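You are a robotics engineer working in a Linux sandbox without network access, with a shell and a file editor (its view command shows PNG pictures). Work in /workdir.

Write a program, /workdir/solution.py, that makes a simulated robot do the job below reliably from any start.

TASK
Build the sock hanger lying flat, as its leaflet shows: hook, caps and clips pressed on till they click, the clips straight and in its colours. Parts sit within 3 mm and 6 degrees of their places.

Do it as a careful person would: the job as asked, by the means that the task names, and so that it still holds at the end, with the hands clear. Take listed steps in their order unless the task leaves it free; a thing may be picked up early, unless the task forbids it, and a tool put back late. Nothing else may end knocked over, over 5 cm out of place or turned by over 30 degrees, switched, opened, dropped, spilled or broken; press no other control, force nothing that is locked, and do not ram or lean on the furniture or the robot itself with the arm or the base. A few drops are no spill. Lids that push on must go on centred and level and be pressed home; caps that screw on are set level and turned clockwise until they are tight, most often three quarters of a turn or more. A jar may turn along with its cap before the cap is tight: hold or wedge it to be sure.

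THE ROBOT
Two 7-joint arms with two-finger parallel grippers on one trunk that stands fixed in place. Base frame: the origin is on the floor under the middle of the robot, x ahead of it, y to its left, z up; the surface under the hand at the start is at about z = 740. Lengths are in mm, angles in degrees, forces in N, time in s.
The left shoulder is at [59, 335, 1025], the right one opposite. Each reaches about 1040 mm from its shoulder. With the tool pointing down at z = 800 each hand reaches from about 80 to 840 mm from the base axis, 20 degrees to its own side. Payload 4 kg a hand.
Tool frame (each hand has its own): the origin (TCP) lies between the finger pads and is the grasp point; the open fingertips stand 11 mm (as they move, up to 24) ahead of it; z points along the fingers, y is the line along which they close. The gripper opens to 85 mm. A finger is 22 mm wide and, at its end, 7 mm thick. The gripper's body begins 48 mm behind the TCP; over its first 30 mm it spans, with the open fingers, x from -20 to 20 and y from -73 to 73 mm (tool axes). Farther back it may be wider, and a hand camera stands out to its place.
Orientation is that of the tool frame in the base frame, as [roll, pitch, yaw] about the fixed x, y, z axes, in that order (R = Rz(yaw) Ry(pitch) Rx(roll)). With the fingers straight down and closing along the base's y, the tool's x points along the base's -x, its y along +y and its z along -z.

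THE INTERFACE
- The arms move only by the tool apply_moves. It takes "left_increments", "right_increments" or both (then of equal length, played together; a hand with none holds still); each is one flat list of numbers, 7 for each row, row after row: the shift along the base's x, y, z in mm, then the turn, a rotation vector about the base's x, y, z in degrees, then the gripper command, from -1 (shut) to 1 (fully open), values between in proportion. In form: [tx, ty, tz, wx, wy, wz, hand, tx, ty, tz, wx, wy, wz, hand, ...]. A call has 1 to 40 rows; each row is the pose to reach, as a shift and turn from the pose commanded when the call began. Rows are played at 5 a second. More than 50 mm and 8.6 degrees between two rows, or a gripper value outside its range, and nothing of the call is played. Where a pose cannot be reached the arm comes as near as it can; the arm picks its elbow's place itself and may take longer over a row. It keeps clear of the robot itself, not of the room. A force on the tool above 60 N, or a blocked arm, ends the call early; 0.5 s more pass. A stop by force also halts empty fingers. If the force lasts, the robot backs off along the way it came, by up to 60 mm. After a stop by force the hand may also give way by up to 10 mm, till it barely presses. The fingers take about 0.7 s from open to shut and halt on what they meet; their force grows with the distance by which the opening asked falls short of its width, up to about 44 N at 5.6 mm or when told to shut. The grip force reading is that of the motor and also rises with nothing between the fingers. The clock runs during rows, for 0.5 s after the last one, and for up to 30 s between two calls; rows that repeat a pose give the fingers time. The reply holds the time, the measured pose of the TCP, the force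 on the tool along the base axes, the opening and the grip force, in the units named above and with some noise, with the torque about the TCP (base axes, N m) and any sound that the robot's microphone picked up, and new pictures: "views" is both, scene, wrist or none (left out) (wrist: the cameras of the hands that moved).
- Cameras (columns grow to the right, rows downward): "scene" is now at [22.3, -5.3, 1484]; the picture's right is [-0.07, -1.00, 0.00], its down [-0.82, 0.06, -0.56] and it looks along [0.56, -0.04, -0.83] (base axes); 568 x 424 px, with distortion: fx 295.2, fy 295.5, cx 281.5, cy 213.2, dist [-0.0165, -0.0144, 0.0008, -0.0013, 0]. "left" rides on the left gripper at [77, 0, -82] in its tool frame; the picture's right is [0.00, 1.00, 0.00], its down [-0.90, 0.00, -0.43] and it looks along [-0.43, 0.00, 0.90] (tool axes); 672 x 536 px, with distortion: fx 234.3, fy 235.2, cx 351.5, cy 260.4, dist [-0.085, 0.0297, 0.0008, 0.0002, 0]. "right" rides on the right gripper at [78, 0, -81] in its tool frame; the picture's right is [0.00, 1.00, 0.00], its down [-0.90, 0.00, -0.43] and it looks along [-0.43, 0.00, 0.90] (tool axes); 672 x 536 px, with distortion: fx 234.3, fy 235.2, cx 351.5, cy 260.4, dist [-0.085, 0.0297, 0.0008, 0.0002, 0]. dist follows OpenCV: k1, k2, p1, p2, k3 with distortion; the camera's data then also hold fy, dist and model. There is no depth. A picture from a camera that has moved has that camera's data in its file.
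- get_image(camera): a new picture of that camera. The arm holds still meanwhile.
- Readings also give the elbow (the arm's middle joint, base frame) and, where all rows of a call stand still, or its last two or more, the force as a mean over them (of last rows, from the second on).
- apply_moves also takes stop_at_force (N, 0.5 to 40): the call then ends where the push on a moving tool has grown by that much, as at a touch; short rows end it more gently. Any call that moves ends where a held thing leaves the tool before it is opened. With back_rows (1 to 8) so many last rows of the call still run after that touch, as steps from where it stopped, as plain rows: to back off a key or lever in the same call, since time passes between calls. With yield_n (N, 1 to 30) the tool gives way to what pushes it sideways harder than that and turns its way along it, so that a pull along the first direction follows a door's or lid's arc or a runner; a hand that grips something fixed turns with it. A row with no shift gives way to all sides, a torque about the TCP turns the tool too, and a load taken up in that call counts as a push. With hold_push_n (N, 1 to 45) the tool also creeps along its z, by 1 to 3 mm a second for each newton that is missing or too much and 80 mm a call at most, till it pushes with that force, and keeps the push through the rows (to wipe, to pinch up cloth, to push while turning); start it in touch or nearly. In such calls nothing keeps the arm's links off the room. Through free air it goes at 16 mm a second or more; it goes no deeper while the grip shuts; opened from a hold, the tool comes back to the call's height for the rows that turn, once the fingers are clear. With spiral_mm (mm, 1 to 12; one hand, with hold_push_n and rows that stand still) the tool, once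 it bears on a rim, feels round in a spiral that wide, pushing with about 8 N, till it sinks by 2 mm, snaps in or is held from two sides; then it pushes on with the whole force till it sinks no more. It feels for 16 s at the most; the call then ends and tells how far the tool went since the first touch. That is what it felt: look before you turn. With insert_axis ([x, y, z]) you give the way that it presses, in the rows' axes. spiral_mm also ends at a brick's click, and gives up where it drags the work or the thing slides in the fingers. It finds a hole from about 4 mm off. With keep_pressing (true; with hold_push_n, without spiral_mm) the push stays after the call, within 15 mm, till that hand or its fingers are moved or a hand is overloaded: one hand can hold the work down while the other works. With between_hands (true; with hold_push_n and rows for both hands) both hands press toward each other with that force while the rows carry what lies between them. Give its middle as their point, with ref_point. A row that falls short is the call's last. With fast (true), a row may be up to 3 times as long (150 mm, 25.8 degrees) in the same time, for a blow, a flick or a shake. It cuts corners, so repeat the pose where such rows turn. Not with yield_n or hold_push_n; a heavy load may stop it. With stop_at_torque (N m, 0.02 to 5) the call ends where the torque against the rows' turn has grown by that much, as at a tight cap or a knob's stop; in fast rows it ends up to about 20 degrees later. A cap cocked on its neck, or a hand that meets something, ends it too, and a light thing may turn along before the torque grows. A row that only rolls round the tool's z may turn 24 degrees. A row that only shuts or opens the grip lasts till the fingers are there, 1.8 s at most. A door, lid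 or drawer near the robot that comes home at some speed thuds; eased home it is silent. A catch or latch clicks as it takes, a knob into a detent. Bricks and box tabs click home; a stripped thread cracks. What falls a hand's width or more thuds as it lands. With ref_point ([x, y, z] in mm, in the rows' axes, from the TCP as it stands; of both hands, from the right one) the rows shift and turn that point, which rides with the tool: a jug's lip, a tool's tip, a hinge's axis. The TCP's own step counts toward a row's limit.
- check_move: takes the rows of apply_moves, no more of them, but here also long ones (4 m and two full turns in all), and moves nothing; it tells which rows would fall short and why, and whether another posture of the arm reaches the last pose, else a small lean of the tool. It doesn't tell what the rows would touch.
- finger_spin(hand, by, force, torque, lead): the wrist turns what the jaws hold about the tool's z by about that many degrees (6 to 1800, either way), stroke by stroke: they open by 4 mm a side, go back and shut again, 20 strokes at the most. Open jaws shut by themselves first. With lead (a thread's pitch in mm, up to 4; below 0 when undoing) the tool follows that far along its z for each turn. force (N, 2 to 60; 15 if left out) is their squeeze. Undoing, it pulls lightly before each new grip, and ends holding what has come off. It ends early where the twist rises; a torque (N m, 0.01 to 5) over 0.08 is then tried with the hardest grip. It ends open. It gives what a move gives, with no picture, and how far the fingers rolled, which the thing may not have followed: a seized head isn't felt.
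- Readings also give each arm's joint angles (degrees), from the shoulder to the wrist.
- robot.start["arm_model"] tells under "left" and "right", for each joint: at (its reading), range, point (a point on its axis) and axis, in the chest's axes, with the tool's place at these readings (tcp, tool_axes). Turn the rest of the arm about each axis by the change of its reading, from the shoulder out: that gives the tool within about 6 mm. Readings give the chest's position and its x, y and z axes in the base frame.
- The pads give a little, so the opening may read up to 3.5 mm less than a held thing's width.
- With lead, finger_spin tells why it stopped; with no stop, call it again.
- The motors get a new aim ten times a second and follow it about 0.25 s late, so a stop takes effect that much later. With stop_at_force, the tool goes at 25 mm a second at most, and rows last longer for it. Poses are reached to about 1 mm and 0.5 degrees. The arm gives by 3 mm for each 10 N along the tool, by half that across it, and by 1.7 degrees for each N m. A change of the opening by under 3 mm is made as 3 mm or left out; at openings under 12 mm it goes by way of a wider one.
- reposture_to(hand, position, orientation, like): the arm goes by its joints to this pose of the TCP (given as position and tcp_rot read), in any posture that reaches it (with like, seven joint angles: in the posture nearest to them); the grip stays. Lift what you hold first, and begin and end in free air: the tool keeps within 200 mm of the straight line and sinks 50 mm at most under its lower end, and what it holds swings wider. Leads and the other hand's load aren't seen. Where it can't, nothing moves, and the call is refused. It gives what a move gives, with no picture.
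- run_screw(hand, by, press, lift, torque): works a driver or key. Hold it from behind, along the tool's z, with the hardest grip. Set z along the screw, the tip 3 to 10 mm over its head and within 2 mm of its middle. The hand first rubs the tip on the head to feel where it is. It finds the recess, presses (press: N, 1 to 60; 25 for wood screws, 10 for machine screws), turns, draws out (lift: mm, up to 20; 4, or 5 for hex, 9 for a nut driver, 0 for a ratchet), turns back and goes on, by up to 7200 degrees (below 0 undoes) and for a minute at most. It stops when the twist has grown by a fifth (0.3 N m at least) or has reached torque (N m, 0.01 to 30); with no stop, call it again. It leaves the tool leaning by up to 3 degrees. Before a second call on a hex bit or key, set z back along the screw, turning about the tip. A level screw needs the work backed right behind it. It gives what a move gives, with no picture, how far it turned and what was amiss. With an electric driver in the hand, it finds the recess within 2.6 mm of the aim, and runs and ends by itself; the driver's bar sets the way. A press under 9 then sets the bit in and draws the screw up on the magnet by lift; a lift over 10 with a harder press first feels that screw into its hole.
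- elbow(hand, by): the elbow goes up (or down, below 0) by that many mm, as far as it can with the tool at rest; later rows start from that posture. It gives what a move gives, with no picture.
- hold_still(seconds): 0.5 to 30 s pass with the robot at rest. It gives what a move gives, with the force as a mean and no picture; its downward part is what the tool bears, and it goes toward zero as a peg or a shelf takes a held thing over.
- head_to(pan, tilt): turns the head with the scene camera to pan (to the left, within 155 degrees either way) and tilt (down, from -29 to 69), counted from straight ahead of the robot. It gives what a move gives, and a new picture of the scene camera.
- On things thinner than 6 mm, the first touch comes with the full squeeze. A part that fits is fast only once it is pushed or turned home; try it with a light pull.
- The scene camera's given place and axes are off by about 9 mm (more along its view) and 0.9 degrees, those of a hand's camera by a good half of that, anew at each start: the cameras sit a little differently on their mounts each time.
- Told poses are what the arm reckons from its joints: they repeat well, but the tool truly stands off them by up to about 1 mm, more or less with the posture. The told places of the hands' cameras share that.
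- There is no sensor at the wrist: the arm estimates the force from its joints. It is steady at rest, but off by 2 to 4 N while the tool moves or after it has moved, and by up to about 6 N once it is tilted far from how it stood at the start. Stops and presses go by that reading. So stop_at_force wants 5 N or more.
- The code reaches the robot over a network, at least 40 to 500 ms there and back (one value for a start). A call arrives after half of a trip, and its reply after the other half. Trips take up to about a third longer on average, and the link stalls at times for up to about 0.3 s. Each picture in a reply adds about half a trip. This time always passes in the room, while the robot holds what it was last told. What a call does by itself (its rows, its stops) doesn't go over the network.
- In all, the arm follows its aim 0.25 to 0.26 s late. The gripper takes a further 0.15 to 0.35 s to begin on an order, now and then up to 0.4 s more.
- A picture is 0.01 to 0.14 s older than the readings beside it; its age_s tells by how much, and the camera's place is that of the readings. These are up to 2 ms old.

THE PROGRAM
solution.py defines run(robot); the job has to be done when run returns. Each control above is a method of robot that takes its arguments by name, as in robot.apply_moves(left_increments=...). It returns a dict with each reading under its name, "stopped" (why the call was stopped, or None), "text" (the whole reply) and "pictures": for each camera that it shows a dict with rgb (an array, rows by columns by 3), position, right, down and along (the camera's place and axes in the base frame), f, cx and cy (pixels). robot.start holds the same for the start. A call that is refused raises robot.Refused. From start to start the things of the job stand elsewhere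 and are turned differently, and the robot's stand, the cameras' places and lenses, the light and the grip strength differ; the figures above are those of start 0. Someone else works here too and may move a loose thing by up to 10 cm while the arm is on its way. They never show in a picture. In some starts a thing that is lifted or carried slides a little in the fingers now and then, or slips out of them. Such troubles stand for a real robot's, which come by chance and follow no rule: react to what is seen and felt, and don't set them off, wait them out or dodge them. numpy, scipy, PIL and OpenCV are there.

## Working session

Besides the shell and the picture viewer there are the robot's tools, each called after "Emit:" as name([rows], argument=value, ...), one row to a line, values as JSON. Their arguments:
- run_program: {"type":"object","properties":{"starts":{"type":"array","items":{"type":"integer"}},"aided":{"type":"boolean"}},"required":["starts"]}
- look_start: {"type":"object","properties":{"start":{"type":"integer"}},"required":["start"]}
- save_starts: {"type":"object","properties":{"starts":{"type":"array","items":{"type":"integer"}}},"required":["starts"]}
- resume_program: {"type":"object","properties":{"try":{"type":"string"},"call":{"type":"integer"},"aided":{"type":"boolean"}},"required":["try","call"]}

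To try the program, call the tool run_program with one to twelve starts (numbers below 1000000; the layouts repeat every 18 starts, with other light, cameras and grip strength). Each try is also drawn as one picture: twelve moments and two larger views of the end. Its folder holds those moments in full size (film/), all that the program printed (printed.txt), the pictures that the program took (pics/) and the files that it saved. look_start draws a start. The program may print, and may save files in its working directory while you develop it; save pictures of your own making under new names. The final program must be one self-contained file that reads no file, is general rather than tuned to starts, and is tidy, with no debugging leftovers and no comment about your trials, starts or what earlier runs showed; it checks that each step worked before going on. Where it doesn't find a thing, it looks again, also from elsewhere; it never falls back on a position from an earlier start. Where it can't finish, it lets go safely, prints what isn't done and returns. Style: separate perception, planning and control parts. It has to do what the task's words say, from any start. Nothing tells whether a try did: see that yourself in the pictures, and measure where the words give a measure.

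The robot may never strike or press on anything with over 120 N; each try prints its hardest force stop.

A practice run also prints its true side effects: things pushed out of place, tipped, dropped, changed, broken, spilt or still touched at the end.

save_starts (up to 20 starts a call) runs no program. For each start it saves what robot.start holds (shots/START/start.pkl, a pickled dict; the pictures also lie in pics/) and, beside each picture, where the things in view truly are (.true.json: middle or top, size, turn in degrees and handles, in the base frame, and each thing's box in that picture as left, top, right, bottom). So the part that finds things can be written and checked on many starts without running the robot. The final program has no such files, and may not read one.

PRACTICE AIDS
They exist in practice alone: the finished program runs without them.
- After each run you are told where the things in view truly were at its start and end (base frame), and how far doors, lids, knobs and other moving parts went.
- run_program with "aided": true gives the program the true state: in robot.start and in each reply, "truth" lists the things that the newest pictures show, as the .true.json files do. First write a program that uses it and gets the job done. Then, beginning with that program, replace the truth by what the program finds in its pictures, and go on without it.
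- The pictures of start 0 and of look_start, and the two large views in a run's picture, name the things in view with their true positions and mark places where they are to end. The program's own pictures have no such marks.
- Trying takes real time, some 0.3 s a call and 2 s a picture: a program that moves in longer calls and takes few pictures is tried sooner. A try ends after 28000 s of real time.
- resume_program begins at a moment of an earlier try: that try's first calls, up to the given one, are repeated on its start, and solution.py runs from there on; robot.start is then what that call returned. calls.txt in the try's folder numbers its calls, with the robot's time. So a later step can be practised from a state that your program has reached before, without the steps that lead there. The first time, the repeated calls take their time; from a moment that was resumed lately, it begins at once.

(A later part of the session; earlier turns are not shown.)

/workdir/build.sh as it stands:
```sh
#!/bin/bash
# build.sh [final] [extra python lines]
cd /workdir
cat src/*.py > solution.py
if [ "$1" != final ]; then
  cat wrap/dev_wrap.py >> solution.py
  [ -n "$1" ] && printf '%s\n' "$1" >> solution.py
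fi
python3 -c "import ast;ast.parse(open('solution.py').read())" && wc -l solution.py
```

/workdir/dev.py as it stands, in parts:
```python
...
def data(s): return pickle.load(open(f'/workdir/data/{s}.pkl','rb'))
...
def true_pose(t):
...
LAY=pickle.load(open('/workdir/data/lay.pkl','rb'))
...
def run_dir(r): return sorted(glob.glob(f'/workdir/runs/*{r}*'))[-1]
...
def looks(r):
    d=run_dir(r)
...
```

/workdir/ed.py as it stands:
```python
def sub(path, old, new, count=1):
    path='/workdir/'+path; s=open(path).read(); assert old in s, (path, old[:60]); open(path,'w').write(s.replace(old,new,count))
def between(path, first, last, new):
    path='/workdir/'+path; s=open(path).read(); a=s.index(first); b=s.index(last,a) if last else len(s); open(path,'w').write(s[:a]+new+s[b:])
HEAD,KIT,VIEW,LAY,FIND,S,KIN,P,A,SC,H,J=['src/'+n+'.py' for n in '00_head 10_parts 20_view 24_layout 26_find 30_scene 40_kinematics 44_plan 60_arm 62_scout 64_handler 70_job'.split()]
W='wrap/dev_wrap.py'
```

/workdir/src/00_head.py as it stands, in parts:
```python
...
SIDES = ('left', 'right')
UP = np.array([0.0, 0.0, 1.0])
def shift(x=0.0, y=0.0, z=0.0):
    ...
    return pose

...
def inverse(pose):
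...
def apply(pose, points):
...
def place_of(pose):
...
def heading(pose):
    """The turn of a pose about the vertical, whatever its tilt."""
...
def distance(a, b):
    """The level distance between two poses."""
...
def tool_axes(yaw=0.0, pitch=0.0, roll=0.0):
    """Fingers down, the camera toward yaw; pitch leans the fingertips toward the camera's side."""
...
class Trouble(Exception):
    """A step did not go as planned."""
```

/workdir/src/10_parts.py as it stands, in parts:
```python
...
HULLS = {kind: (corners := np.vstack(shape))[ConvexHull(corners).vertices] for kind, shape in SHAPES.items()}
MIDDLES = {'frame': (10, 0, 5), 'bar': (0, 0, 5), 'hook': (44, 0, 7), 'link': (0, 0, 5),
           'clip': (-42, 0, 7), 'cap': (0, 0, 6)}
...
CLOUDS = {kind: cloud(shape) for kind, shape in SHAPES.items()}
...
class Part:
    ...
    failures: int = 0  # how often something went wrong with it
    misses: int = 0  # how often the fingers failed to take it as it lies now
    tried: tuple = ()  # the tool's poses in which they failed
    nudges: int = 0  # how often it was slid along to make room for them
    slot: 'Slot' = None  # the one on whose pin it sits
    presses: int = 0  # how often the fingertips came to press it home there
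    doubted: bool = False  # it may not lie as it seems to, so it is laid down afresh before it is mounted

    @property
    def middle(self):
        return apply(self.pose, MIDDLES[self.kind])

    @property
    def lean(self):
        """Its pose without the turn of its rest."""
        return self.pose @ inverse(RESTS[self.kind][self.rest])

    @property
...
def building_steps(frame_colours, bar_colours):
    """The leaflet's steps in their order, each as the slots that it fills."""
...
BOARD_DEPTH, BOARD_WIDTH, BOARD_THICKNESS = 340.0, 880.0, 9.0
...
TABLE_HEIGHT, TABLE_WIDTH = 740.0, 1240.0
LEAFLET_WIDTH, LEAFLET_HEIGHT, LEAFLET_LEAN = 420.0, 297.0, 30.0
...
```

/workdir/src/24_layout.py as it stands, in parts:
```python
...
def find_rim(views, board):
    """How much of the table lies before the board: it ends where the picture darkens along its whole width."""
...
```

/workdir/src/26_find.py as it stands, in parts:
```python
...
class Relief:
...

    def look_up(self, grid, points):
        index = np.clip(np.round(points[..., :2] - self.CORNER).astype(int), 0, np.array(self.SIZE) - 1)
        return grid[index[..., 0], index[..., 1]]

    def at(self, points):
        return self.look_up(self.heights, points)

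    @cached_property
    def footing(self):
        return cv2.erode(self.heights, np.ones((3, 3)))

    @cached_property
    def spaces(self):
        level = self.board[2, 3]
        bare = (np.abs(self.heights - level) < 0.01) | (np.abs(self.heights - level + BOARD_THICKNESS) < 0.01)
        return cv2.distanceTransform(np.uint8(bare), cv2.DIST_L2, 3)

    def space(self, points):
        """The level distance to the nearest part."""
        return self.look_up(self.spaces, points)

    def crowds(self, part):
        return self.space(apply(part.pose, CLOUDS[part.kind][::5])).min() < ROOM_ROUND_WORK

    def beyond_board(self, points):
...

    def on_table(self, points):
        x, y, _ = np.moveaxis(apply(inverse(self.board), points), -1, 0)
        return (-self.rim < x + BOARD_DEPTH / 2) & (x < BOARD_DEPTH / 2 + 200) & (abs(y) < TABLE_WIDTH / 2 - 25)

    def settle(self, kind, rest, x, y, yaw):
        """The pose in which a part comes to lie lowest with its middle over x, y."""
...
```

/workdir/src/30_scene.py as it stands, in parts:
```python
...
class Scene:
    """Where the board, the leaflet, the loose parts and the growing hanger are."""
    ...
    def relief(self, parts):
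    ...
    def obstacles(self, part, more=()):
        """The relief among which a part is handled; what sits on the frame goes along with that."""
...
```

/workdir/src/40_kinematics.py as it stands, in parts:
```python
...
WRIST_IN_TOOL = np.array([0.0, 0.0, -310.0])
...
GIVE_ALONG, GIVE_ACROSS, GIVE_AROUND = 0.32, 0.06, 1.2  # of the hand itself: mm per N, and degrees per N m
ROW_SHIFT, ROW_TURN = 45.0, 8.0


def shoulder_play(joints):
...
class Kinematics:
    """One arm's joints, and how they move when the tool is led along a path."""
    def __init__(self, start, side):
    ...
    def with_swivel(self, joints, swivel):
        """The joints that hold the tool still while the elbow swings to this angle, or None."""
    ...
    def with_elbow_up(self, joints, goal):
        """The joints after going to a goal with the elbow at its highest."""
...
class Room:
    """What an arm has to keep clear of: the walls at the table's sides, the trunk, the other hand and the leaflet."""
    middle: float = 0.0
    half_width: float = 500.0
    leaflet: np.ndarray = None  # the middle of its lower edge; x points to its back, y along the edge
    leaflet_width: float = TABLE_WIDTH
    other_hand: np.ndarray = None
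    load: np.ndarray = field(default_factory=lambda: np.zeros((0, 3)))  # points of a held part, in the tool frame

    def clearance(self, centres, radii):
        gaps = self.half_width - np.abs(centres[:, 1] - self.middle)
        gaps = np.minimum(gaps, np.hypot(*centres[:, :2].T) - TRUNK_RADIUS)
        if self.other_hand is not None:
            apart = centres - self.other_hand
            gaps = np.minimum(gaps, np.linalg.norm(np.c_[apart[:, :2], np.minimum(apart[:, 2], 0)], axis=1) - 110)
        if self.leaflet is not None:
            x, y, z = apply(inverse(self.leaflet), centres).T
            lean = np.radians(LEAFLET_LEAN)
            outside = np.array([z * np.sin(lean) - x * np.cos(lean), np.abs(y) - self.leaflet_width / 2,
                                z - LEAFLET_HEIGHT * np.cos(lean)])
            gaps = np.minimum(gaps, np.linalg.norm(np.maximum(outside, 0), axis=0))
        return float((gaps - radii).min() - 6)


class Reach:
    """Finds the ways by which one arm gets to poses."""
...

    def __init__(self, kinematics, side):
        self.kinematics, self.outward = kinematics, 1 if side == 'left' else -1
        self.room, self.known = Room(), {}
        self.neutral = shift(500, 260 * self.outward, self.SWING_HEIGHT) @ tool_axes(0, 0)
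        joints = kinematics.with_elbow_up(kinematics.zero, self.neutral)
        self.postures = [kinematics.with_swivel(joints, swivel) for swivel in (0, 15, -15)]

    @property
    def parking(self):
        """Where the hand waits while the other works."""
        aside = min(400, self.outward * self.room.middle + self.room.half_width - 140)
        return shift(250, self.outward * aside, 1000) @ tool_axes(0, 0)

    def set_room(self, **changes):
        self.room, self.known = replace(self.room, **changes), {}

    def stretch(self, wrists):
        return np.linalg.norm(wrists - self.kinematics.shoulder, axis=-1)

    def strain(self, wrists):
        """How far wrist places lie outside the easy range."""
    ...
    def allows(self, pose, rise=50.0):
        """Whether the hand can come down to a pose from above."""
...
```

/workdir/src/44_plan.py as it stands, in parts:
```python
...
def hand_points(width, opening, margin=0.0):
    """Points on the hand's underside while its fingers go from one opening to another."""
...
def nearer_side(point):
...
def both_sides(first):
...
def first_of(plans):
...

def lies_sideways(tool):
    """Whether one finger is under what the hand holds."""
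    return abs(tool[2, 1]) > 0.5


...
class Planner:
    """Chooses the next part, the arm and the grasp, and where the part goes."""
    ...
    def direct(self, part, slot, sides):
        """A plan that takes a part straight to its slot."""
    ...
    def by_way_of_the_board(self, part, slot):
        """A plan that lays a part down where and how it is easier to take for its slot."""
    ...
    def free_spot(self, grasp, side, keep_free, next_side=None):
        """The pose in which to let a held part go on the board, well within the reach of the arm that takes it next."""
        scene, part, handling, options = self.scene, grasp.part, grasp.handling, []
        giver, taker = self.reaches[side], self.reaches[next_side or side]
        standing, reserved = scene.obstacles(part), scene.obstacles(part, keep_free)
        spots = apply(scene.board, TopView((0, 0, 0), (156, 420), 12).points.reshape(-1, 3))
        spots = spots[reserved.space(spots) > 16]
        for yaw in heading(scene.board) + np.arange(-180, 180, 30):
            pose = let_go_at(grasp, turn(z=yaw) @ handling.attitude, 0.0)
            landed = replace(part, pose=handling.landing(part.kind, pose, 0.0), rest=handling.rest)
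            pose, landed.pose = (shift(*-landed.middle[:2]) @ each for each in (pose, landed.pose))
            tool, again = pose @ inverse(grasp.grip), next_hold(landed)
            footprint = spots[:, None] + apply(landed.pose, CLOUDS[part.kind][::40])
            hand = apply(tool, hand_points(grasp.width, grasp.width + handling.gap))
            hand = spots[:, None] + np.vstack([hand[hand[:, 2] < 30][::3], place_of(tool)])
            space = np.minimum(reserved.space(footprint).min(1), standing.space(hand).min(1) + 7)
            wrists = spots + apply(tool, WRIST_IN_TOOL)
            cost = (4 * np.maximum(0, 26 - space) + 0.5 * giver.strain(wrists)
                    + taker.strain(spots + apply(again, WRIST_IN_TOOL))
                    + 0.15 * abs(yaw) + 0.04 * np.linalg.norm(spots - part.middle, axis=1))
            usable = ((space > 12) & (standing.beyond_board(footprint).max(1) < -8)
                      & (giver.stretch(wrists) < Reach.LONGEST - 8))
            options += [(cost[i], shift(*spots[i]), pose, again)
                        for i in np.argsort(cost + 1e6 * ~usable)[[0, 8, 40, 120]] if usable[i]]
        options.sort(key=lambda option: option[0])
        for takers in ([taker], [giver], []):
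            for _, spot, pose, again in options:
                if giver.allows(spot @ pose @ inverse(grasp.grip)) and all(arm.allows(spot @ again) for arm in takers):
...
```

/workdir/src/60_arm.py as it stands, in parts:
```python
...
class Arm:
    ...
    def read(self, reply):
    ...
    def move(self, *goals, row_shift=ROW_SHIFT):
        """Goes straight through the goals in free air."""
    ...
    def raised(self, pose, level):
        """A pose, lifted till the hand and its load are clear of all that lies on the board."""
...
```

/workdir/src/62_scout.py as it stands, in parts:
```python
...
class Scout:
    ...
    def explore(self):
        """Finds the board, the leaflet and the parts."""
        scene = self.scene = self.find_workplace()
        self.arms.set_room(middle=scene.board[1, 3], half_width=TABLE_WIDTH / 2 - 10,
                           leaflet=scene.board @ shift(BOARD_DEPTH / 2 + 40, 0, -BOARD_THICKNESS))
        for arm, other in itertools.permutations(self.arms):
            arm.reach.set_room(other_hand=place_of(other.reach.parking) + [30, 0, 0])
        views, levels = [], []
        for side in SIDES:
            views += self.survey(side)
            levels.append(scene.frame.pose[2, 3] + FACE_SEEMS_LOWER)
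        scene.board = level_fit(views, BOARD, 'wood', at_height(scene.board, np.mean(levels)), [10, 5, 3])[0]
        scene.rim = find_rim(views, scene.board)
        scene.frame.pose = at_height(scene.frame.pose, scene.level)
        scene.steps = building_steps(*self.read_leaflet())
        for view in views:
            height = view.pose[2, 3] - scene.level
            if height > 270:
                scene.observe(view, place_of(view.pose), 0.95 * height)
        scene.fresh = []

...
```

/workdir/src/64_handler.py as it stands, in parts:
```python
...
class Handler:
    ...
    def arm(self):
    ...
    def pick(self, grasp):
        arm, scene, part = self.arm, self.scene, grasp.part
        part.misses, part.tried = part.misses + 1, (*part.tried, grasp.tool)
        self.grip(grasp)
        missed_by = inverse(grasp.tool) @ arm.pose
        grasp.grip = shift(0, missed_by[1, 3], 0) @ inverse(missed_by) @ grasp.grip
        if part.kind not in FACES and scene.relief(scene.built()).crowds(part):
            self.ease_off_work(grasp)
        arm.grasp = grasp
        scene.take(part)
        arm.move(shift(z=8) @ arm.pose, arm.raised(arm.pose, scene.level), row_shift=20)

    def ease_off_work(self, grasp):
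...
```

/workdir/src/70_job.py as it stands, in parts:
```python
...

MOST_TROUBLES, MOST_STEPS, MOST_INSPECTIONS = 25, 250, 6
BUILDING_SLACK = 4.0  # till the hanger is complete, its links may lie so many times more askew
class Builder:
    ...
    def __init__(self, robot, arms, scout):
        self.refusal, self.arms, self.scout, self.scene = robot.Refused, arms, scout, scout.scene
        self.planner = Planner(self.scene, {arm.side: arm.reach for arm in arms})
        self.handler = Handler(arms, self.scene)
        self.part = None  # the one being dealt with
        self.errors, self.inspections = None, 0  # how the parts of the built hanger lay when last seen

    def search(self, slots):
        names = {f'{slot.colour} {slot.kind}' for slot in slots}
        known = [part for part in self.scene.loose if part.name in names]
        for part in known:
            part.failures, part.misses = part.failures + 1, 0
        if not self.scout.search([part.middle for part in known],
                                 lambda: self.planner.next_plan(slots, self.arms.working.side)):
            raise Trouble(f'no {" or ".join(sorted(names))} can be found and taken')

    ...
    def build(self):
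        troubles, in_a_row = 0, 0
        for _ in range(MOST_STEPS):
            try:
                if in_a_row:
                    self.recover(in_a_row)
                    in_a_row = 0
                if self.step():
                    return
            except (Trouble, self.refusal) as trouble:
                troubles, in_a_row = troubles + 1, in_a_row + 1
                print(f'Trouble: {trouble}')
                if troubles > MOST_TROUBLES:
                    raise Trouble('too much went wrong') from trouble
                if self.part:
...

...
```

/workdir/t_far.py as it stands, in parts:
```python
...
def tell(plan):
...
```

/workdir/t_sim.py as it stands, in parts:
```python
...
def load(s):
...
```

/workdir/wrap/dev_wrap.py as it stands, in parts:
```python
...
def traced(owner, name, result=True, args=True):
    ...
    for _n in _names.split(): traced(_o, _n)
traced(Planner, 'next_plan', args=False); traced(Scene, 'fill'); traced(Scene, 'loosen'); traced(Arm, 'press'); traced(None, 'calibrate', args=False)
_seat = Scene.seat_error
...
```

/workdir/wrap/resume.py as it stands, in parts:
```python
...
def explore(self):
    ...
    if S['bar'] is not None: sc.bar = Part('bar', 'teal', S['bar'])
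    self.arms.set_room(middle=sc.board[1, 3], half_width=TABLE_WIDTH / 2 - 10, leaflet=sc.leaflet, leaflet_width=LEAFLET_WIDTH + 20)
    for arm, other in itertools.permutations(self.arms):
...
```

```bash
cd /workdir && sed -n 92,104p src/10_parts.py && python3 - <<'EOF'
from ed import *
sub(FIND,'''    @cached_property
    def spaces(self):''','''    @cached_property
    def widened(self):
        return cv2.dilate(self.heights, np.ones((11, 11)))

    def around(self, points):
        """The greatest height within a few millimetres of points."""
        return self.look_up(self.widened, points)

    @cached_property
    def spaces(self):''')
sub(FIND,'''    def on_table(self, points):
        x, y, _ = np.moveaxis(apply(inverse(self.board), points), -1, 0)
        return (-self.rim < x + BOARD_DEPTH / 2) & (x < BOARD_DEPTH / 2 + 200) & (abs(y) < TABLE_WIDTH / 2 - 25)
''','''    def from_table_edge(self, points):
        """How far points lie behind the table's near edge."""
        return apply(inverse(self.board), points)[..., 0] + BOARD_DEPTH / 2 + self.rim

    def on_table(self, points):
        x, y, _ = np.moveaxis(apply(inverse(self.board), points), -1, 0)
        return (self.from_table_edge(points) > 0) & (x < BOARD_DEPTH / 2 + 200) & (abs(y) < TABLE_WIDTH / 2 - 25)
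''')
sub(KIN,'''ROW_SHIFT, ROW_TURN = 45.0, 8.0
''','''ROW_SHIFT, ROW_TURN = 45.0, 8.0
SAFE_FROM_EDGE = 90.0  # parts are carried so far behind the table's edge that one which falls stays on the table
''')
sub(KIN,'''    half_width: float = 500.0
''','''    half_width: float = 500.0
    table_edge: float = 0.0  # how far ahead the table begins
''')
between(KIN,'''    def __init__(self, kinematics, side):
        self.kinematics, self.outward = kinematics''','''    @property
    def parking''','''    def __init__(self, kinematics, side):
        self.kinematics, self.outward, self.room = kinematics, 1 if side == 'left' else -1, Room()
        self.set_room()

    def set_room(self, **changes):
        """Takes in news of the room, and puts the neutral pose, by which all detours lead, well over the table."""
        self.room, self.known = replace(self.room, **changes), {}
        ahead = max(500, self.room.table_edge + SAFE_FROM_EDGE + 10)
        self.neutral = shift(ahead, 260 * self.outward, self.SWING_HEIGHT) @ tool_axes(0, 0)
        joints = self.kinematics.with_elbow_up(self.kinematics.zero, self.neutral)
        self.postures = [self.kinematics.with_swivel(joints, swivel) for swivel in (0, 15, -15)]

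''')
sub(KIN,'''    def set_room(self, **changes):
        self.room, self.known = replace(self.room, **changes), {}

    def stretch''','''    def stretch''')
sub(SC,'''        scene.rim = find_rim(views, scene.board)
''','''        scene.rim = find_rim(views, scene.board)
        self.arms.set_room(table_edge=scene.board[0, 3] - BOARD_DEPTH / 2 - scene.rim)
''')
sub(P,'''def lies_sideways(tool):''','''def ways_inward(relief, tool, grasp):
    """Ways that take a part gripped near the table's edge away from that before it is raised, the lowest first."""
    part = replace(grasp.part, pose=tool @ grasp.grip)
    lack, ways = SAFE_FROM_EDGE - relief.from_table_edge(part.middle), []
    points = np.vstack([apply(tool, hand_points(grasp.width, grasp.width)), apply(part.pose, CLOUDS[part.kind][::3])])
    lowest = points[:, 2] - 5 - 0.05 * np.linalg.norm((points - place_of(tool))[:, :2], axis=1)  # long parts sag
    for aside in (0, 0.5, -0.5, 1, -1) if lack > 10 else ():
        stroke = relief.board[:3, :3] @ [lack, aside * lack, 0]
        lift = max(0.0, (relief.around(points + np.linspace(0, 1, 20)[:, None, None] * stroke) - lowest).max())
        ways.append([shift(z=lift) @ tool, shift(*stroke + lift * UP) @ tool])
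    return sorted(ways, key=lambda way: way[0][2, 3] + 0.1 * distance(*way))


def lies_sideways(tool):''')
sub(P,'''        spots = spots[reserved.space(spots) > 16]
''','''        spots = spots[reserved.space(spots) > 16]
        risk = 0.5 * np.maximum(0, SAFE_FROM_EDGE + 20 - standing.from_table_edge(spots))
''')
sub(P,'''                    + taker.strain(spots + apply(again, WRIST_IN_TOOL))
''','''                    + taker.strain(spots + apply(again, WRIST_IN_TOOL)) + risk
''')
sub(H,'''        arm.move(shift(z=8) @ arm.pose, arm.raised(arm.pose, scene.level), row_shift=20)
''','''        ways = ways_inward(scene.obstacles(part), arm.pose, grasp)
        way = first_of(way for way in ways if arm.reach.allows(way[-1])) or [shift(z=8) @ arm.pose]
        arm.move(*way, arm.raised(way[-1], scene.level), row_shift=20)
''')
sub(J,"MOST_TROUBLES, MOST_STEPS, MOST_INSPECTIONS = 25, 250, 6","MOST_TROUBLES, MOST_STEPS, MOST_INSPECTIONS, MOST_VAIN_SEARCHES = 25, 250, 6, 6")
sub(J,'''        self.errors, self.inspections = None, 0  # how the parts of the built hanger lay when last seen
''','''        self.errors, self.inspections = None, 0  # how the parts of the built hanger lay when last seen
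        self.vain_searches = 0
''')
sub(J,'''            raise Trouble(f'no {" or ".join''','''            self.vain_searches += 1
            raise Trouble(f'no {" or ".join''')
sub(J,"if troubles > MOST_TROUBLES:","if troubles > MOST_TROUBLES or self.vain_searches >= MOST_VAIN_SEARCHES:")
sub(W,"traced(Planner, 'next_plan', args=False);","traced(None, 'ways_inward', args=False); traced(Planner, 'next_plan', args=False);")
EOF
sed -n 20,94p src/00_head.py; cat t_far.py; awk 'length>120' src/*.py
```

```text
def cloud(shape, step=1.5):
    """Points along the edges and across the faces of a shape."""
    points = []
    for solid in shape:
        for a, b in itertools.combinations(solid, 2):
            points.append(np.linspace(a, b, int(np.linalg.norm(b - a) / step) + 2))
    points = np.vstack(points)
    return points[np.unique(np.round(points / step), axis=0, return_index=True)[1]]


CLOUDS = {kind: cloud(shape) for kind, shape in SHAPES.items()}
SIDES = ('left', 'right')
UP = np.array([0.0, 0.0, 1.0])


def shift(x=0.0, y=0.0, z=0.0):
    pose = np.eye(4)
    pose[:3, 3] = x, y, z
    return pose


def turn(x=0.0, y=0.0, z=0.0):
    """The pose that turns by a rotation vector."""
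    pose = np.eye(4)
    pose[:3, :3] = cv2.Rodrigues(np.radians([x, y, z]).astype(float))[0]
    return pose


def rotation_vector(pose):
    return Rotation.from_matrix(pose[:3, :3]).as_rotvec(degrees=True)


def inverse(pose):
    return np.linalg.inv(pose)


def apply(pose, points):
    return np.asarray(points, float) @ pose[:3, :3].T + pose[:3, 3]


def place_of(pose):
    return pose[:3, 3].copy()


def at_height(pose, z):
    return shift(z=z - pose[2, 3]) @ pose


def turned_about(pose, point, vector):
    return shift(*point) @ turn(*vector) @ shift(*-np.asarray(point)) @ pose


def halfway(first, second):
    middle = (place_of(first) + place_of(second)) / 2
    return turned_about(shift(*middle - place_of(first)) @ first, middle, rotation_vector(second @ inverse(first)) / 2)


def heading(pose):
    """The turn of a pose about the vertical, whatever its tilt."""
    return np.degrees(np.arctan2(pose[1, 0] - pose[0, 1], pose[0, 0] + pose[1, 1]))


def slope(pose):
    """How far a pose's z leans from the vertical."""
    return np.degrees(np.arccos(np.clip(pose[2, 2], -1.0, 1.0)))


def wrap(angle):
    return (angle + 180.0) % 360.0 - 180.0


def distance(a, b):
    """The level distance between two poses."""
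    return float(np.hypot(*(a[:2, 3] - b[:2, 3])))


DOWN = turn(x=180)


def tool_axes(yaw=0.0, pitch=0.0, roll=0.0):
    """Fingers down, the camera toward yaw; pitch leans the fingertips toward the camera's side."""
    return turn(z=yaw) @ turn(y=-pitch) @ turn(x=roll) @ DOWN


class Trouble(Exception):
    """A step did not go as planned."""
exec(open('dev.py').read())
def ts(pose):
    y = heading(pose @ DOWN); r = rotation_vector(turn(z=-y) @ pose @ DOWN)
    return f'[{pose[0,3]:.1f} {pose[1,3]:.1f} {pose[2,3]:.1f} y{y:.1f} p{-r[1]:.1f} r{r[0]:.1f}]'
def setup(run,n):
    v,sc,_=relook(run,n); start=pickle.load(open(run_dir(run)+'/looks.pkl','rb'))['start']
    reaches={s:Reach(Kinematics(start,s),s) for s in SIDES}
    for s,o in itertools.permutations(SIDES):
        reaches[s].set_room(middle=sc.board[1,3],half_width=TABLE_WIDTH/2-10,leaflet=sc.leaflet,leaflet_width=LEAFLET_WIDTH+20)
    for s,o in itertools.permutations(SIDES): reaches[s].set_room(other_hand=place_of(reaches[o].parking)+[30,0,0])
    return v,sc,Planner(sc,reaches)
def tell(plan):
    if plan is None: return 'None'
    if isinstance(plan,Nudge): return f'Nudge {ts(plan.tool)} {plan.stroke}'
    g=plan.grasp; held=g.tool@g.grip
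    return f'{plan.side} {ts(g.tool)} w{g.width:.1f} o{g.opening:.1f} rest->{g.handling.rest} roll{g.handling.roll} at {inverse(g.grip)[0,3]:.0f}'
if __name__=='__main__':
    p=json.load(open('runs/086_start203/pics/205_right.json'))
    R=np.array([p['right'],p['down'],p['along']]).T; C=np.array([[0,1,0],[-.9,0,-.43],[-.43,0,.9]]).T
    T=np.eye(4); T[:3,:3]=Rotation.from_matrix(R@C.T).as_matrix(); T[:3,3]=np.array(p['position'])-T[:3,:3]@[78,0,-81]; print('203 above',ts(T))
    v,sc,pl=setup('085_start59',169); print(sc.board[:3,3],heading(sc.board))
    link=[q for q in sc.loose if q.kind=='link'][0]
    for x,y,yaw in ((854,-494,91),(851,-494,91),(857,-494,89),(977,-488,-76)):
        link.pose=lying('link',1,x,y,yaw,sc.level-9); link.rest=1; t=time.time()
        print(x,y,link.pose[:3,2],tell(pl.next_plan(sc.next_slots(),'right')),f'{time.time()-t:.1f}s')
```

```bash
cd /workdir && cat > t_inward.py <<'EOF'
exec(open('t_far.py').read().split("if __name__")[0])
start=pickle.load(open(run_dir('085_start59')+'/looks.pkl','rb'))['start']
def one(s):
    out=[]
    D=data(s); board,rim,leaflet=LAY[s][:3]
    parts=[Part(t['name'].split()[-1],t['name'].split()[0],true_pose(t)) for t in D['things'] if t['name'].split()[-1] in HULLS]
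    fr=[p for p in parts if p.kind=='frame'][0]
    sc=Scene(board,rim,fr.pose); sc.leaflet=leaflet; sc.steps=building_steps(['red','yellow','blue','blue','yellow','red'],['blue','red','yellow','yellow','red','blue'])
    bare=sc.relief([])
    for p in parts:
        if p is fr: continue
        m=p.middle; p.pose=bare.settle(p.kind,0,m[0],m[1],heading(p.pose)); sc.loose.append(p)
    reaches={k:Reach(Kinematics(start,k),k) for k in SIDES}
    for k in SIDES: reaches[k].set_room(middle=board[1,3],half_width=TABLE_WIDTH/2-10,leaflet=leaflet,leaflet_width=LEAFLET_WIDTH+20,table_edge=board[0,3]-170-rim)
    for k,o in itertools.permutations(SIDES): reaches[k].set_room(other_hand=place_of(reaches[o].parking)+[30,0,0])
    pl=Planner(sc,reaches)
    for p in list(sc.loose):
        e=bare.from_table_edge(p.middle)
        if e>80: continue
        slot=[q for q in sc.slots if q.kind==p.kind and q.base!='bar'][0 if p.kind=='bar' else 2]
        plan=pl.direct(p,slot,both_sides(nearer_side(p.middle))) or pl.by_way_of_the_board(p,slot)
        if plan is None: out.append(f'{s} {p.name} {e:.0f} no plan'); continue
        t=time.time(); ways=ways_inward(sc.obstacles(p),plan.tool,plan.grasp); dt=time.time()-t
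        out.append(f'{s} {p.name} edge {e:.0f} {tell(plan)} '+('' if plan.slot else f'to edge {bare.from_table_edge(apply(plan.target,MIDDLES[p.kind])):.0f} ')+' '.join(f'{np.round((w[1]-plan.tool)[:3,3]).astype(int)}{"+" if reaches[plan.side].allows(w[1]) else "-"}' for w in ways[:3])+f' {dt:.2f}s')
    return '\n'.join(out)
from multiprocessing import Pool
with Pool(4) as P_: print('\n'.join(P_.map(one,[s for s in range(18) if s not in (1,4)])))
EOF
time python3 t_inward.py
```

```text
0 teal bar edge 74 right [329.0 -16.4 776.0 y90.0 p8.0 r-0.0] w27.0 o53.0 rest->0 roll0.0 at 4 to edge 143 [16  0 13]+ [16  8 13]+ [16 -8 13]+ 0.03s
0 yellow clip edge 3 left [274.6 -230.3 768.4 y12.0 p-16.0 r-0.0] w18.0 o44.0 rest->0 roll0 at -21 to edge 149 [87  0 17]+ [ 87 -43  19]+ [87 43 21]+ 0.02s
0 blue clip edge 58 right [293.7 -346.4 777.4 y175.0 p12.0 r-0.0] w18.6 o34.6 rest->0 roll0.0 at -26 [ 32 -16   7]+ [ 32 -31   7]+ [32  0 21]+ 0.02s
2 teal bar edge 73 left [429.0 33.6 776.0 y90.0 p8.0 r-0.0] w27.0 o53.0 rest->0 roll0.0 at 4 to edge 142 [17  0 13]+ [17  8 13]+ [17 -8 13]+ 0.04s
2 yellow clip edge 53 right [389.1 -186.5 777.4 y-160.0 p12.0 r-0.0] w18.6 o34.6 rest->0 roll0.0 at -26 [37  0  7]+ [37 19  7]+ [ 37 -19   7]+ 0.02s
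2 blue clip edge 76 left [446.3 256.6 776.3 y-8.0 p4.0 r-0.0] w18.6 o34.6 rest->0 roll0.0 at -23 [14  0  8]+ [14  7  8]+ [14 -7  8]+ 0.02s
3 red clip edge 57 left [457.1 422.3 777.4 y89.0 p12.0 r-0.0] w18.6 o34.6 rest->0 roll0.0 at -26 [33  0  7]+ [33 17  7]+ [ 33 -16   7]+ 0.03s
3 yellow clip edge 34 right [446.5 -336.9 776.3 y-43.0 p8.0 r-0.0] w20.5 o46.5 rest->0 roll0 at -22 to edge 186 [57  0 15]+ [57 28 15]+ [ 57 -28  15]+ 0.02s
5 red clip edge 7 right [455.3 256.8 767.5 y1.0 p8.0 r-0.0] w15.7 o41.7 rest->0 roll0 at -45 to edge 149 [ 83 -42  16]+ [ 83 -83  16]+ [83  0 30]- 0.02s
5 teal bar edge 73 right [529.0 -66.4 776.0 y90.0 p8.0 r-0.0] w27.0 o53.0 rest->0 roll0.0 at 4 to edge 142 [17  0 13]+ [17  9 13]+ [17 -9 13]+ 0.03s
5 yellow clip edge 79 right [531.3 -517.3 777.4 y-88.0 p12.0 r-0.0] w18.6 o34.6 rest->0 roll0.0 at -26 [11  0  7]+ [11  5  7]+ [11 -5  7]+ 0.02s
5 blue clip edge 56 right [519.4 -318.1 777.4 y42.0 p12.0 r-0.0] w18.6 o34.6 rest->0 roll0.0 at -26 [34  0  7]+ [34 17  7]+ [ 34 -17   7]+ 0.02s
6 teal bar edge 5 right [453.7 -57.4 767.4 y89.0 p8.0 r-0.0] w18.0 o44.0 rest->0 roll0.0 at -0 to edge 144 [85  0 24]+ [ 85 -42  24]+ [ 85 -85  24]+ 0.03s
6 yellow clip edge 65 right [498.7 -282.4 777.4 y175.0 p12.0 r-0.0] w18.6 o34.6 rest->0 roll0.0 at -26 [25  0  7]+ [25 12  7]+ [ 25 -12   7]+ 0.02s
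7 red clip edge 68 left [468.2 136.3 777.4 y96.0 p12.0 r-0.0] w18.6 o34.6 rest->0 roll0.0 at -26 [22  0  7]+ [22 11  7]+ [ 22 -11   7]+ 0.02s
7 yellow clip edge 68 right [471.8 -183.7 777.4 y84.0 p12.0 r-0.0] w18.6 o34.6 rest->0 roll0.0 at -26 [22  0  7]+ [22 11  7]+ [ 22 -11   7]+ 0.02s
7 blue clip edge 53 left [466.6 456.3 777.4 y-40.0 p12.0 r-0.0] w18.6 o34.6 rest->0 roll0.0 at -26 [37  0  7]+ [37 18  7]+ [ 37 -18   7]+ 0.02s
8 teal bar edge 74 left [429.0 83.6 776.0 y90.0 p8.0 r-0.0] w27.0 o53.0 rest->0 roll0.0 at 4 to edge 143 [16  0 13]+ [16  8 13]+ [16 -8 13]+ 0.03s
8 yellow clip edge 74 right [410.2 -117.6 777.4 y-159.0 p12.0 r-0.0] w18.6 o34.6 rest->0 roll0.0 at -26 [16  0  7]+ [16  8  7]+ [16 -8  7]+ 0.02s
8 blue clip edge 34 left [383.6 303.1 775.8 y6.0 p-4.0 r-0.0] w16.0 o42.0 rest->0 roll0 at -39 to edge 221 [56  0 14]+ [56 28 14]+ [ 56 -28  14]+ 0.02s
8 red clip edge 49 left [381.0 533.2 774.0 y-170.0 p-16.0 r-0.0] w15.8 o41.8 rest->0 roll0 at -61 to edge 269 [41  0 15]+ [41 20 15]+ [41 41 15]+ 0.02s
9 teal bar edge 11 left [356.9 77.4 767.0 y-86.0 p8.0 r-0.0] w27.0 o43.0 rest->0 roll0.0 at 4 to edge 144 [ 79 -39  30]+ [79  0 32]+ [ 79 -79  30]+ 0.03s
9 red clip edge 70 left [438.2 400.2 776.3 y12.0 p4.0 r-0.0] w18.6 o34.6 rest->0 roll0.0 at -23 [20  0  8]+ [20 10  8]+ [ 20 -10   8]+ 0.02s
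9 blue clip edge 58 left [421.5 296.2 776.3 y44.0 p4.0 r-0.0] w18.6 o34.6 rest->0 roll0.0 at -23 [32  0  8]+ [32 16  8]+ [ 32 -16   8]+ 0.02s
9 blue clip edge 75 right [428.8 -246.1 777.4 y-76.0 p12.0 r-0.0] w18.6 o34.6 rest->0 roll0.0 at -26 [15  0  7]+ [15  8  7]+ [15 -8  7]+ 0.02s
9 yellow clip edge 75 right [442.8 -333.6 776.3 y19.0 p4.0 r-0.0] w18.6 o34.6 rest->0 roll0.0 at -23 [15  0  8]+ [15  8  8]+ [15 -8  8]+ 0.02s
10 teal bar edge 74 left [479.0 33.6 776.0 y90.0 p8.0 r-0.0] w27.0 o53.0 rest->0 roll0.0 at 4 to edge 143 [16  0 13]+ [16  8 13]+ [16 -8 13]+ 0.03s
10 yellow clip edge 49 right [463.5 -293.8 776.3 y44.0 p4.0 r-0.0] w18.6 o34.6 rest->0 roll0.0 at -23 [41  0  8]+ [41 20  8]+ [ 41 -20   8]+ 0.02s
10 blue clip edge 73 right [492.3 -219.4 776.3 y-8.0 p4.0 r-0.0] w18.6 o34.6 rest->0 roll0.0 at -23 [17  0  8]+ [17  8  8]+ [17 -8  8]+ 0.02s
11 teal bar edge 73 right [429.0 -66.4 776.0 y90.0 p8.0 r-0.0] w27.0 o53.0 rest->0 roll0.0 at 4 to edge 142 [17  0 13]+ [17  9 13]+ [17 -9 13]+ 0.03s
11 red clip edge 31 left [397.0 379.8 775.6 y-32.0 p-4.0 r-0.0] w21.7 o47.7 rest->0 roll0 at -21 to edge 124 [59  0  9]+ [59 30  9]+ [59 60  9]+ 0.02s
11 red clip edge 42 left [406.2 174.5 776.3 y-46.0 p4.0 r-0.0] w18.6 o34.6 rest->0 roll0.0 at -23 [48  0  8]+ [48 24  8]+ [48 48  8]+ 0.02s
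12 teal bar edge 73 right [479.0 -16.4 776.0 y90.0 p8.0 r-0.0] w27.0 o53.0 rest->0 roll0.0 at 4 to edge 142 [17  0 13]+ [17  9 13]+ [17 -9 13]+ 0.03s
12 red clip edge 13 right [425.1 158.0 769.0 y1.0 p28.0 r-0.0] w18.6 o34.6 rest->0 roll0.0 at -32 [77 39 16]+ [77 77 16]+ [77  0 35]+ 0.02s
12 yellow clip edge 54 right [443.2 -240.5 777.4 y-142.0 p12.0 r-0.0] w18.6 o34.6 rest->0 roll0.0 at -26 [36  0  7]+ [36 18  7]+ [ 36 -18   7]+ 0.02s
12 red clip edge 46 left [443.0 320.0 777.4 y106.0 p12.0 r-0.0] w18.6 o34.6 rest->0 roll0.0 at -26 [44  0  7]+ [44 22  7]+ [ 44 -22   7]+ 0.02s
13 teal bar edge 67 right [472.6 -69.6 776.0 y-72.0 p8.0 r-0.0] w27.0 o53.0 rest->0 roll0.0 at 4 to edge 91 [23  0 13]+ [23 12 13]+ [ 23 -12  13]+ 0.03s
13 red clip edge 70 left [488.0 195.8 776.3 y-30.0 p4.0 r-0.0] w18.6 o34.6 rest->0 roll0.0 at -23 [20  0  8]+ [ 20 -10   8]+ [ 20 -20   8]+ 0.02s
13 yellow clip edge 49 right [466.9 -397.4 776.3 y-31.0 p4.0 r-0.0] w18.6 o34.6 rest->0 roll0.0 at -23 [41 21  8]+ [41  0 10]+ [ 41 -21  16]+ 0.02s
13 red clip edge 52 left [469.9 306.6 776.3 y-31.0 p4.0 r-0.0] w18.6 o34.6 rest->0 roll0.0 at -23 [38 19  7]+ [38  0  8]+ [ 38 -19   8]+ 0.02s
13 yellow clip edge 63 left [480.0 122.9 777.4 y-17.0 p12.0 r-0.0] w18.6 o34.6 rest->0 roll0.0 at -26 [27  0  7]+ [27 13  7]+ [ 27 -13   7]+ 0.02s
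14 yellow clip edge 61 right [521.8 -199.7 777.4 y59.0 p12.0 r-0.0] w18.6 o34.6 rest->0 roll0.0 at -26 [29  0  7]+ [29 15  7]+ [ 29 -14   7]+ 0.02s
14 teal bar edge 26 left [480.3 125.7 776.4 y-96.0 p8.0 r-0.0] w19.3 o45.3 rest->0 roll0.0 at 0 to edge 143 [64  1 23]+ [63 33 23]+ [ 64 -31  23]+ 0.03s
14 yellow clip edge 52 right [496.2 -451.2 776.3 y-55.0 p8.0 r-0.0] w21.7 o47.7 rest->0 roll0 at -20 to edge 113 [38  0  9]+ [ 38 -19   9]+ [ 38 -38   9]+ 0.02s
14 red clip edge 75 left [510.3 373.4 777.4 y-130.0 p12.0 r-0.0] w18.6 o34.6 rest->0 roll0.0 at -26 [15  0  7]+ [15  8  7]+ [16 -8  7]+ 0.02s
15 yellow clip edge 4 left [372.1 -230.1 773.9 y-6.0 p8.0 r-0.0] w19.9 o45.9 rest->0 roll0 at -23 to edge 271 [86  0 21]+ [ 86 -86  23]- [ 86 -43  27]+ 0.02s
15 red clip edge 58 left [421.4 371.8 776.3 y-52.0 p4.0 r-0.0] w18.6 o34.6 rest->0 roll0.0 at -23 [32  0  7]+ [32 16  7]+ [ 32 -16   8]+ 0.02s
15 teal bar edge 64 right [420.0 -39.4 776.0 y90.0 p8.0 r-0.0] w27.0 o53.0 rest->0 roll0.0 at 4 to edge 75 [26  0 13]+ [26 13 13]+ [ 26 -13  13]+ 0.01s
15 yellow clip edge 62 right [397.7 -335.2 777.4 y174.0 p12.0 r-0.0] w18.6 o34.6 rest->0 roll0.0 at -26 [28 14  7]+ [28 28  7]+ [ 28 -28   7]+ 0.01s
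15 blue clip edge 63 left [433.0 163.0 776.3 y-17.0 p4.0 r-0.0] w18.6 o34.6 rest->0 roll0.0 at -23 [27  0  8]+ [27 13  8]+ [ 27 -13   8]+ 0.01s
15 yellow clip edge 69 right [406.0 -452.7 777.4 y162.0 p12.0 r-0.0] w18.6 o34.6 rest->0 roll0.0 at -26 [21  0  7]+ [21 10  7]+ [ 21 -10   7]+ 0.01s
16 teal bar edge 70 right [525.0 -113.4 776.0 y90.0 p8.0 r-0.0] w27.0 o53.0 rest->0 roll0.0 at 4 to edge 139 [20  0 13]+ [20 10 13]+ [ 20 -10  13]+ 0.03s
16 red clip edge 73 left [508.6 236.5 777.4 y-151.0 p12.0 r-0.0] w18.6 o34.6 rest->0 roll0.0 at -26 [17  0  7]+ [17  9  7]+ [17 -9  7]+ 0.02s
16 yellow clip edge 5 left [466.1 -192.7 769.0 y8.0 p28.0 r-0.0] w18.6 o34.6 rest->0 roll0.0 at -32 [85  0 33]+ [85 43 33]+ [ 85 -42  34]+ 0.01s
16 yellow clip edge 76 right [513.5 -511.3 777.4 y-153.0 p12.0 r-0.0] w18.6 o34.6 rest->0 roll0.0 at -26 [14  0  7]+ [14  7  7]+ [14 -7  7]+ 0.02s
17 yellow clip edge 61 right [446.7 -187.3 777.4 y-178.0 p12.0 r-0.0] w18.6 o34.6 rest->0 roll0.0 at -26 [29  0  7]+ [29 15  7]+ [ 29 -15   7]+ 0.02s
17 yellow clip edge 65 right [485.2 -250.0 776.3 y-11.0 p4.0 r-0.0] w18.6 o34.6 rest->0 roll0.0 at -23 [25  0  8]+ [25 12  8]+ [ 25 -12   8]+ 0.02s
17 yellow clip edge 9 right [409.6 -346.2 766.8 y-11.0 p-4.0 r-0.0] w15.7 o41.7 rest->0 roll0 at -43 to edge 125 [81  0 16]+ [81 40 16]+ [ 81 -40  16]+ 0.01s
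real	0m6.007s
user	0m10.577s
sys	0m0.553s
```

```bash
cd /workdir && sed -i "s/leaflet=sc.leaflet, leaflet_width=LEAFLET_WIDTH + 20)/leaflet=sc.leaflet, leaflet_width=LEAFLET_WIDTH + 20, table_edge=sc.board[0, 3] - BOARD_DEPTH \/ 2 - sc.rim)/" wrap/resume.py && ./build.sh 'MOST_TROUBLES = 14; MOST_STEPS = 160'
```

```text
3039 solution.py
```

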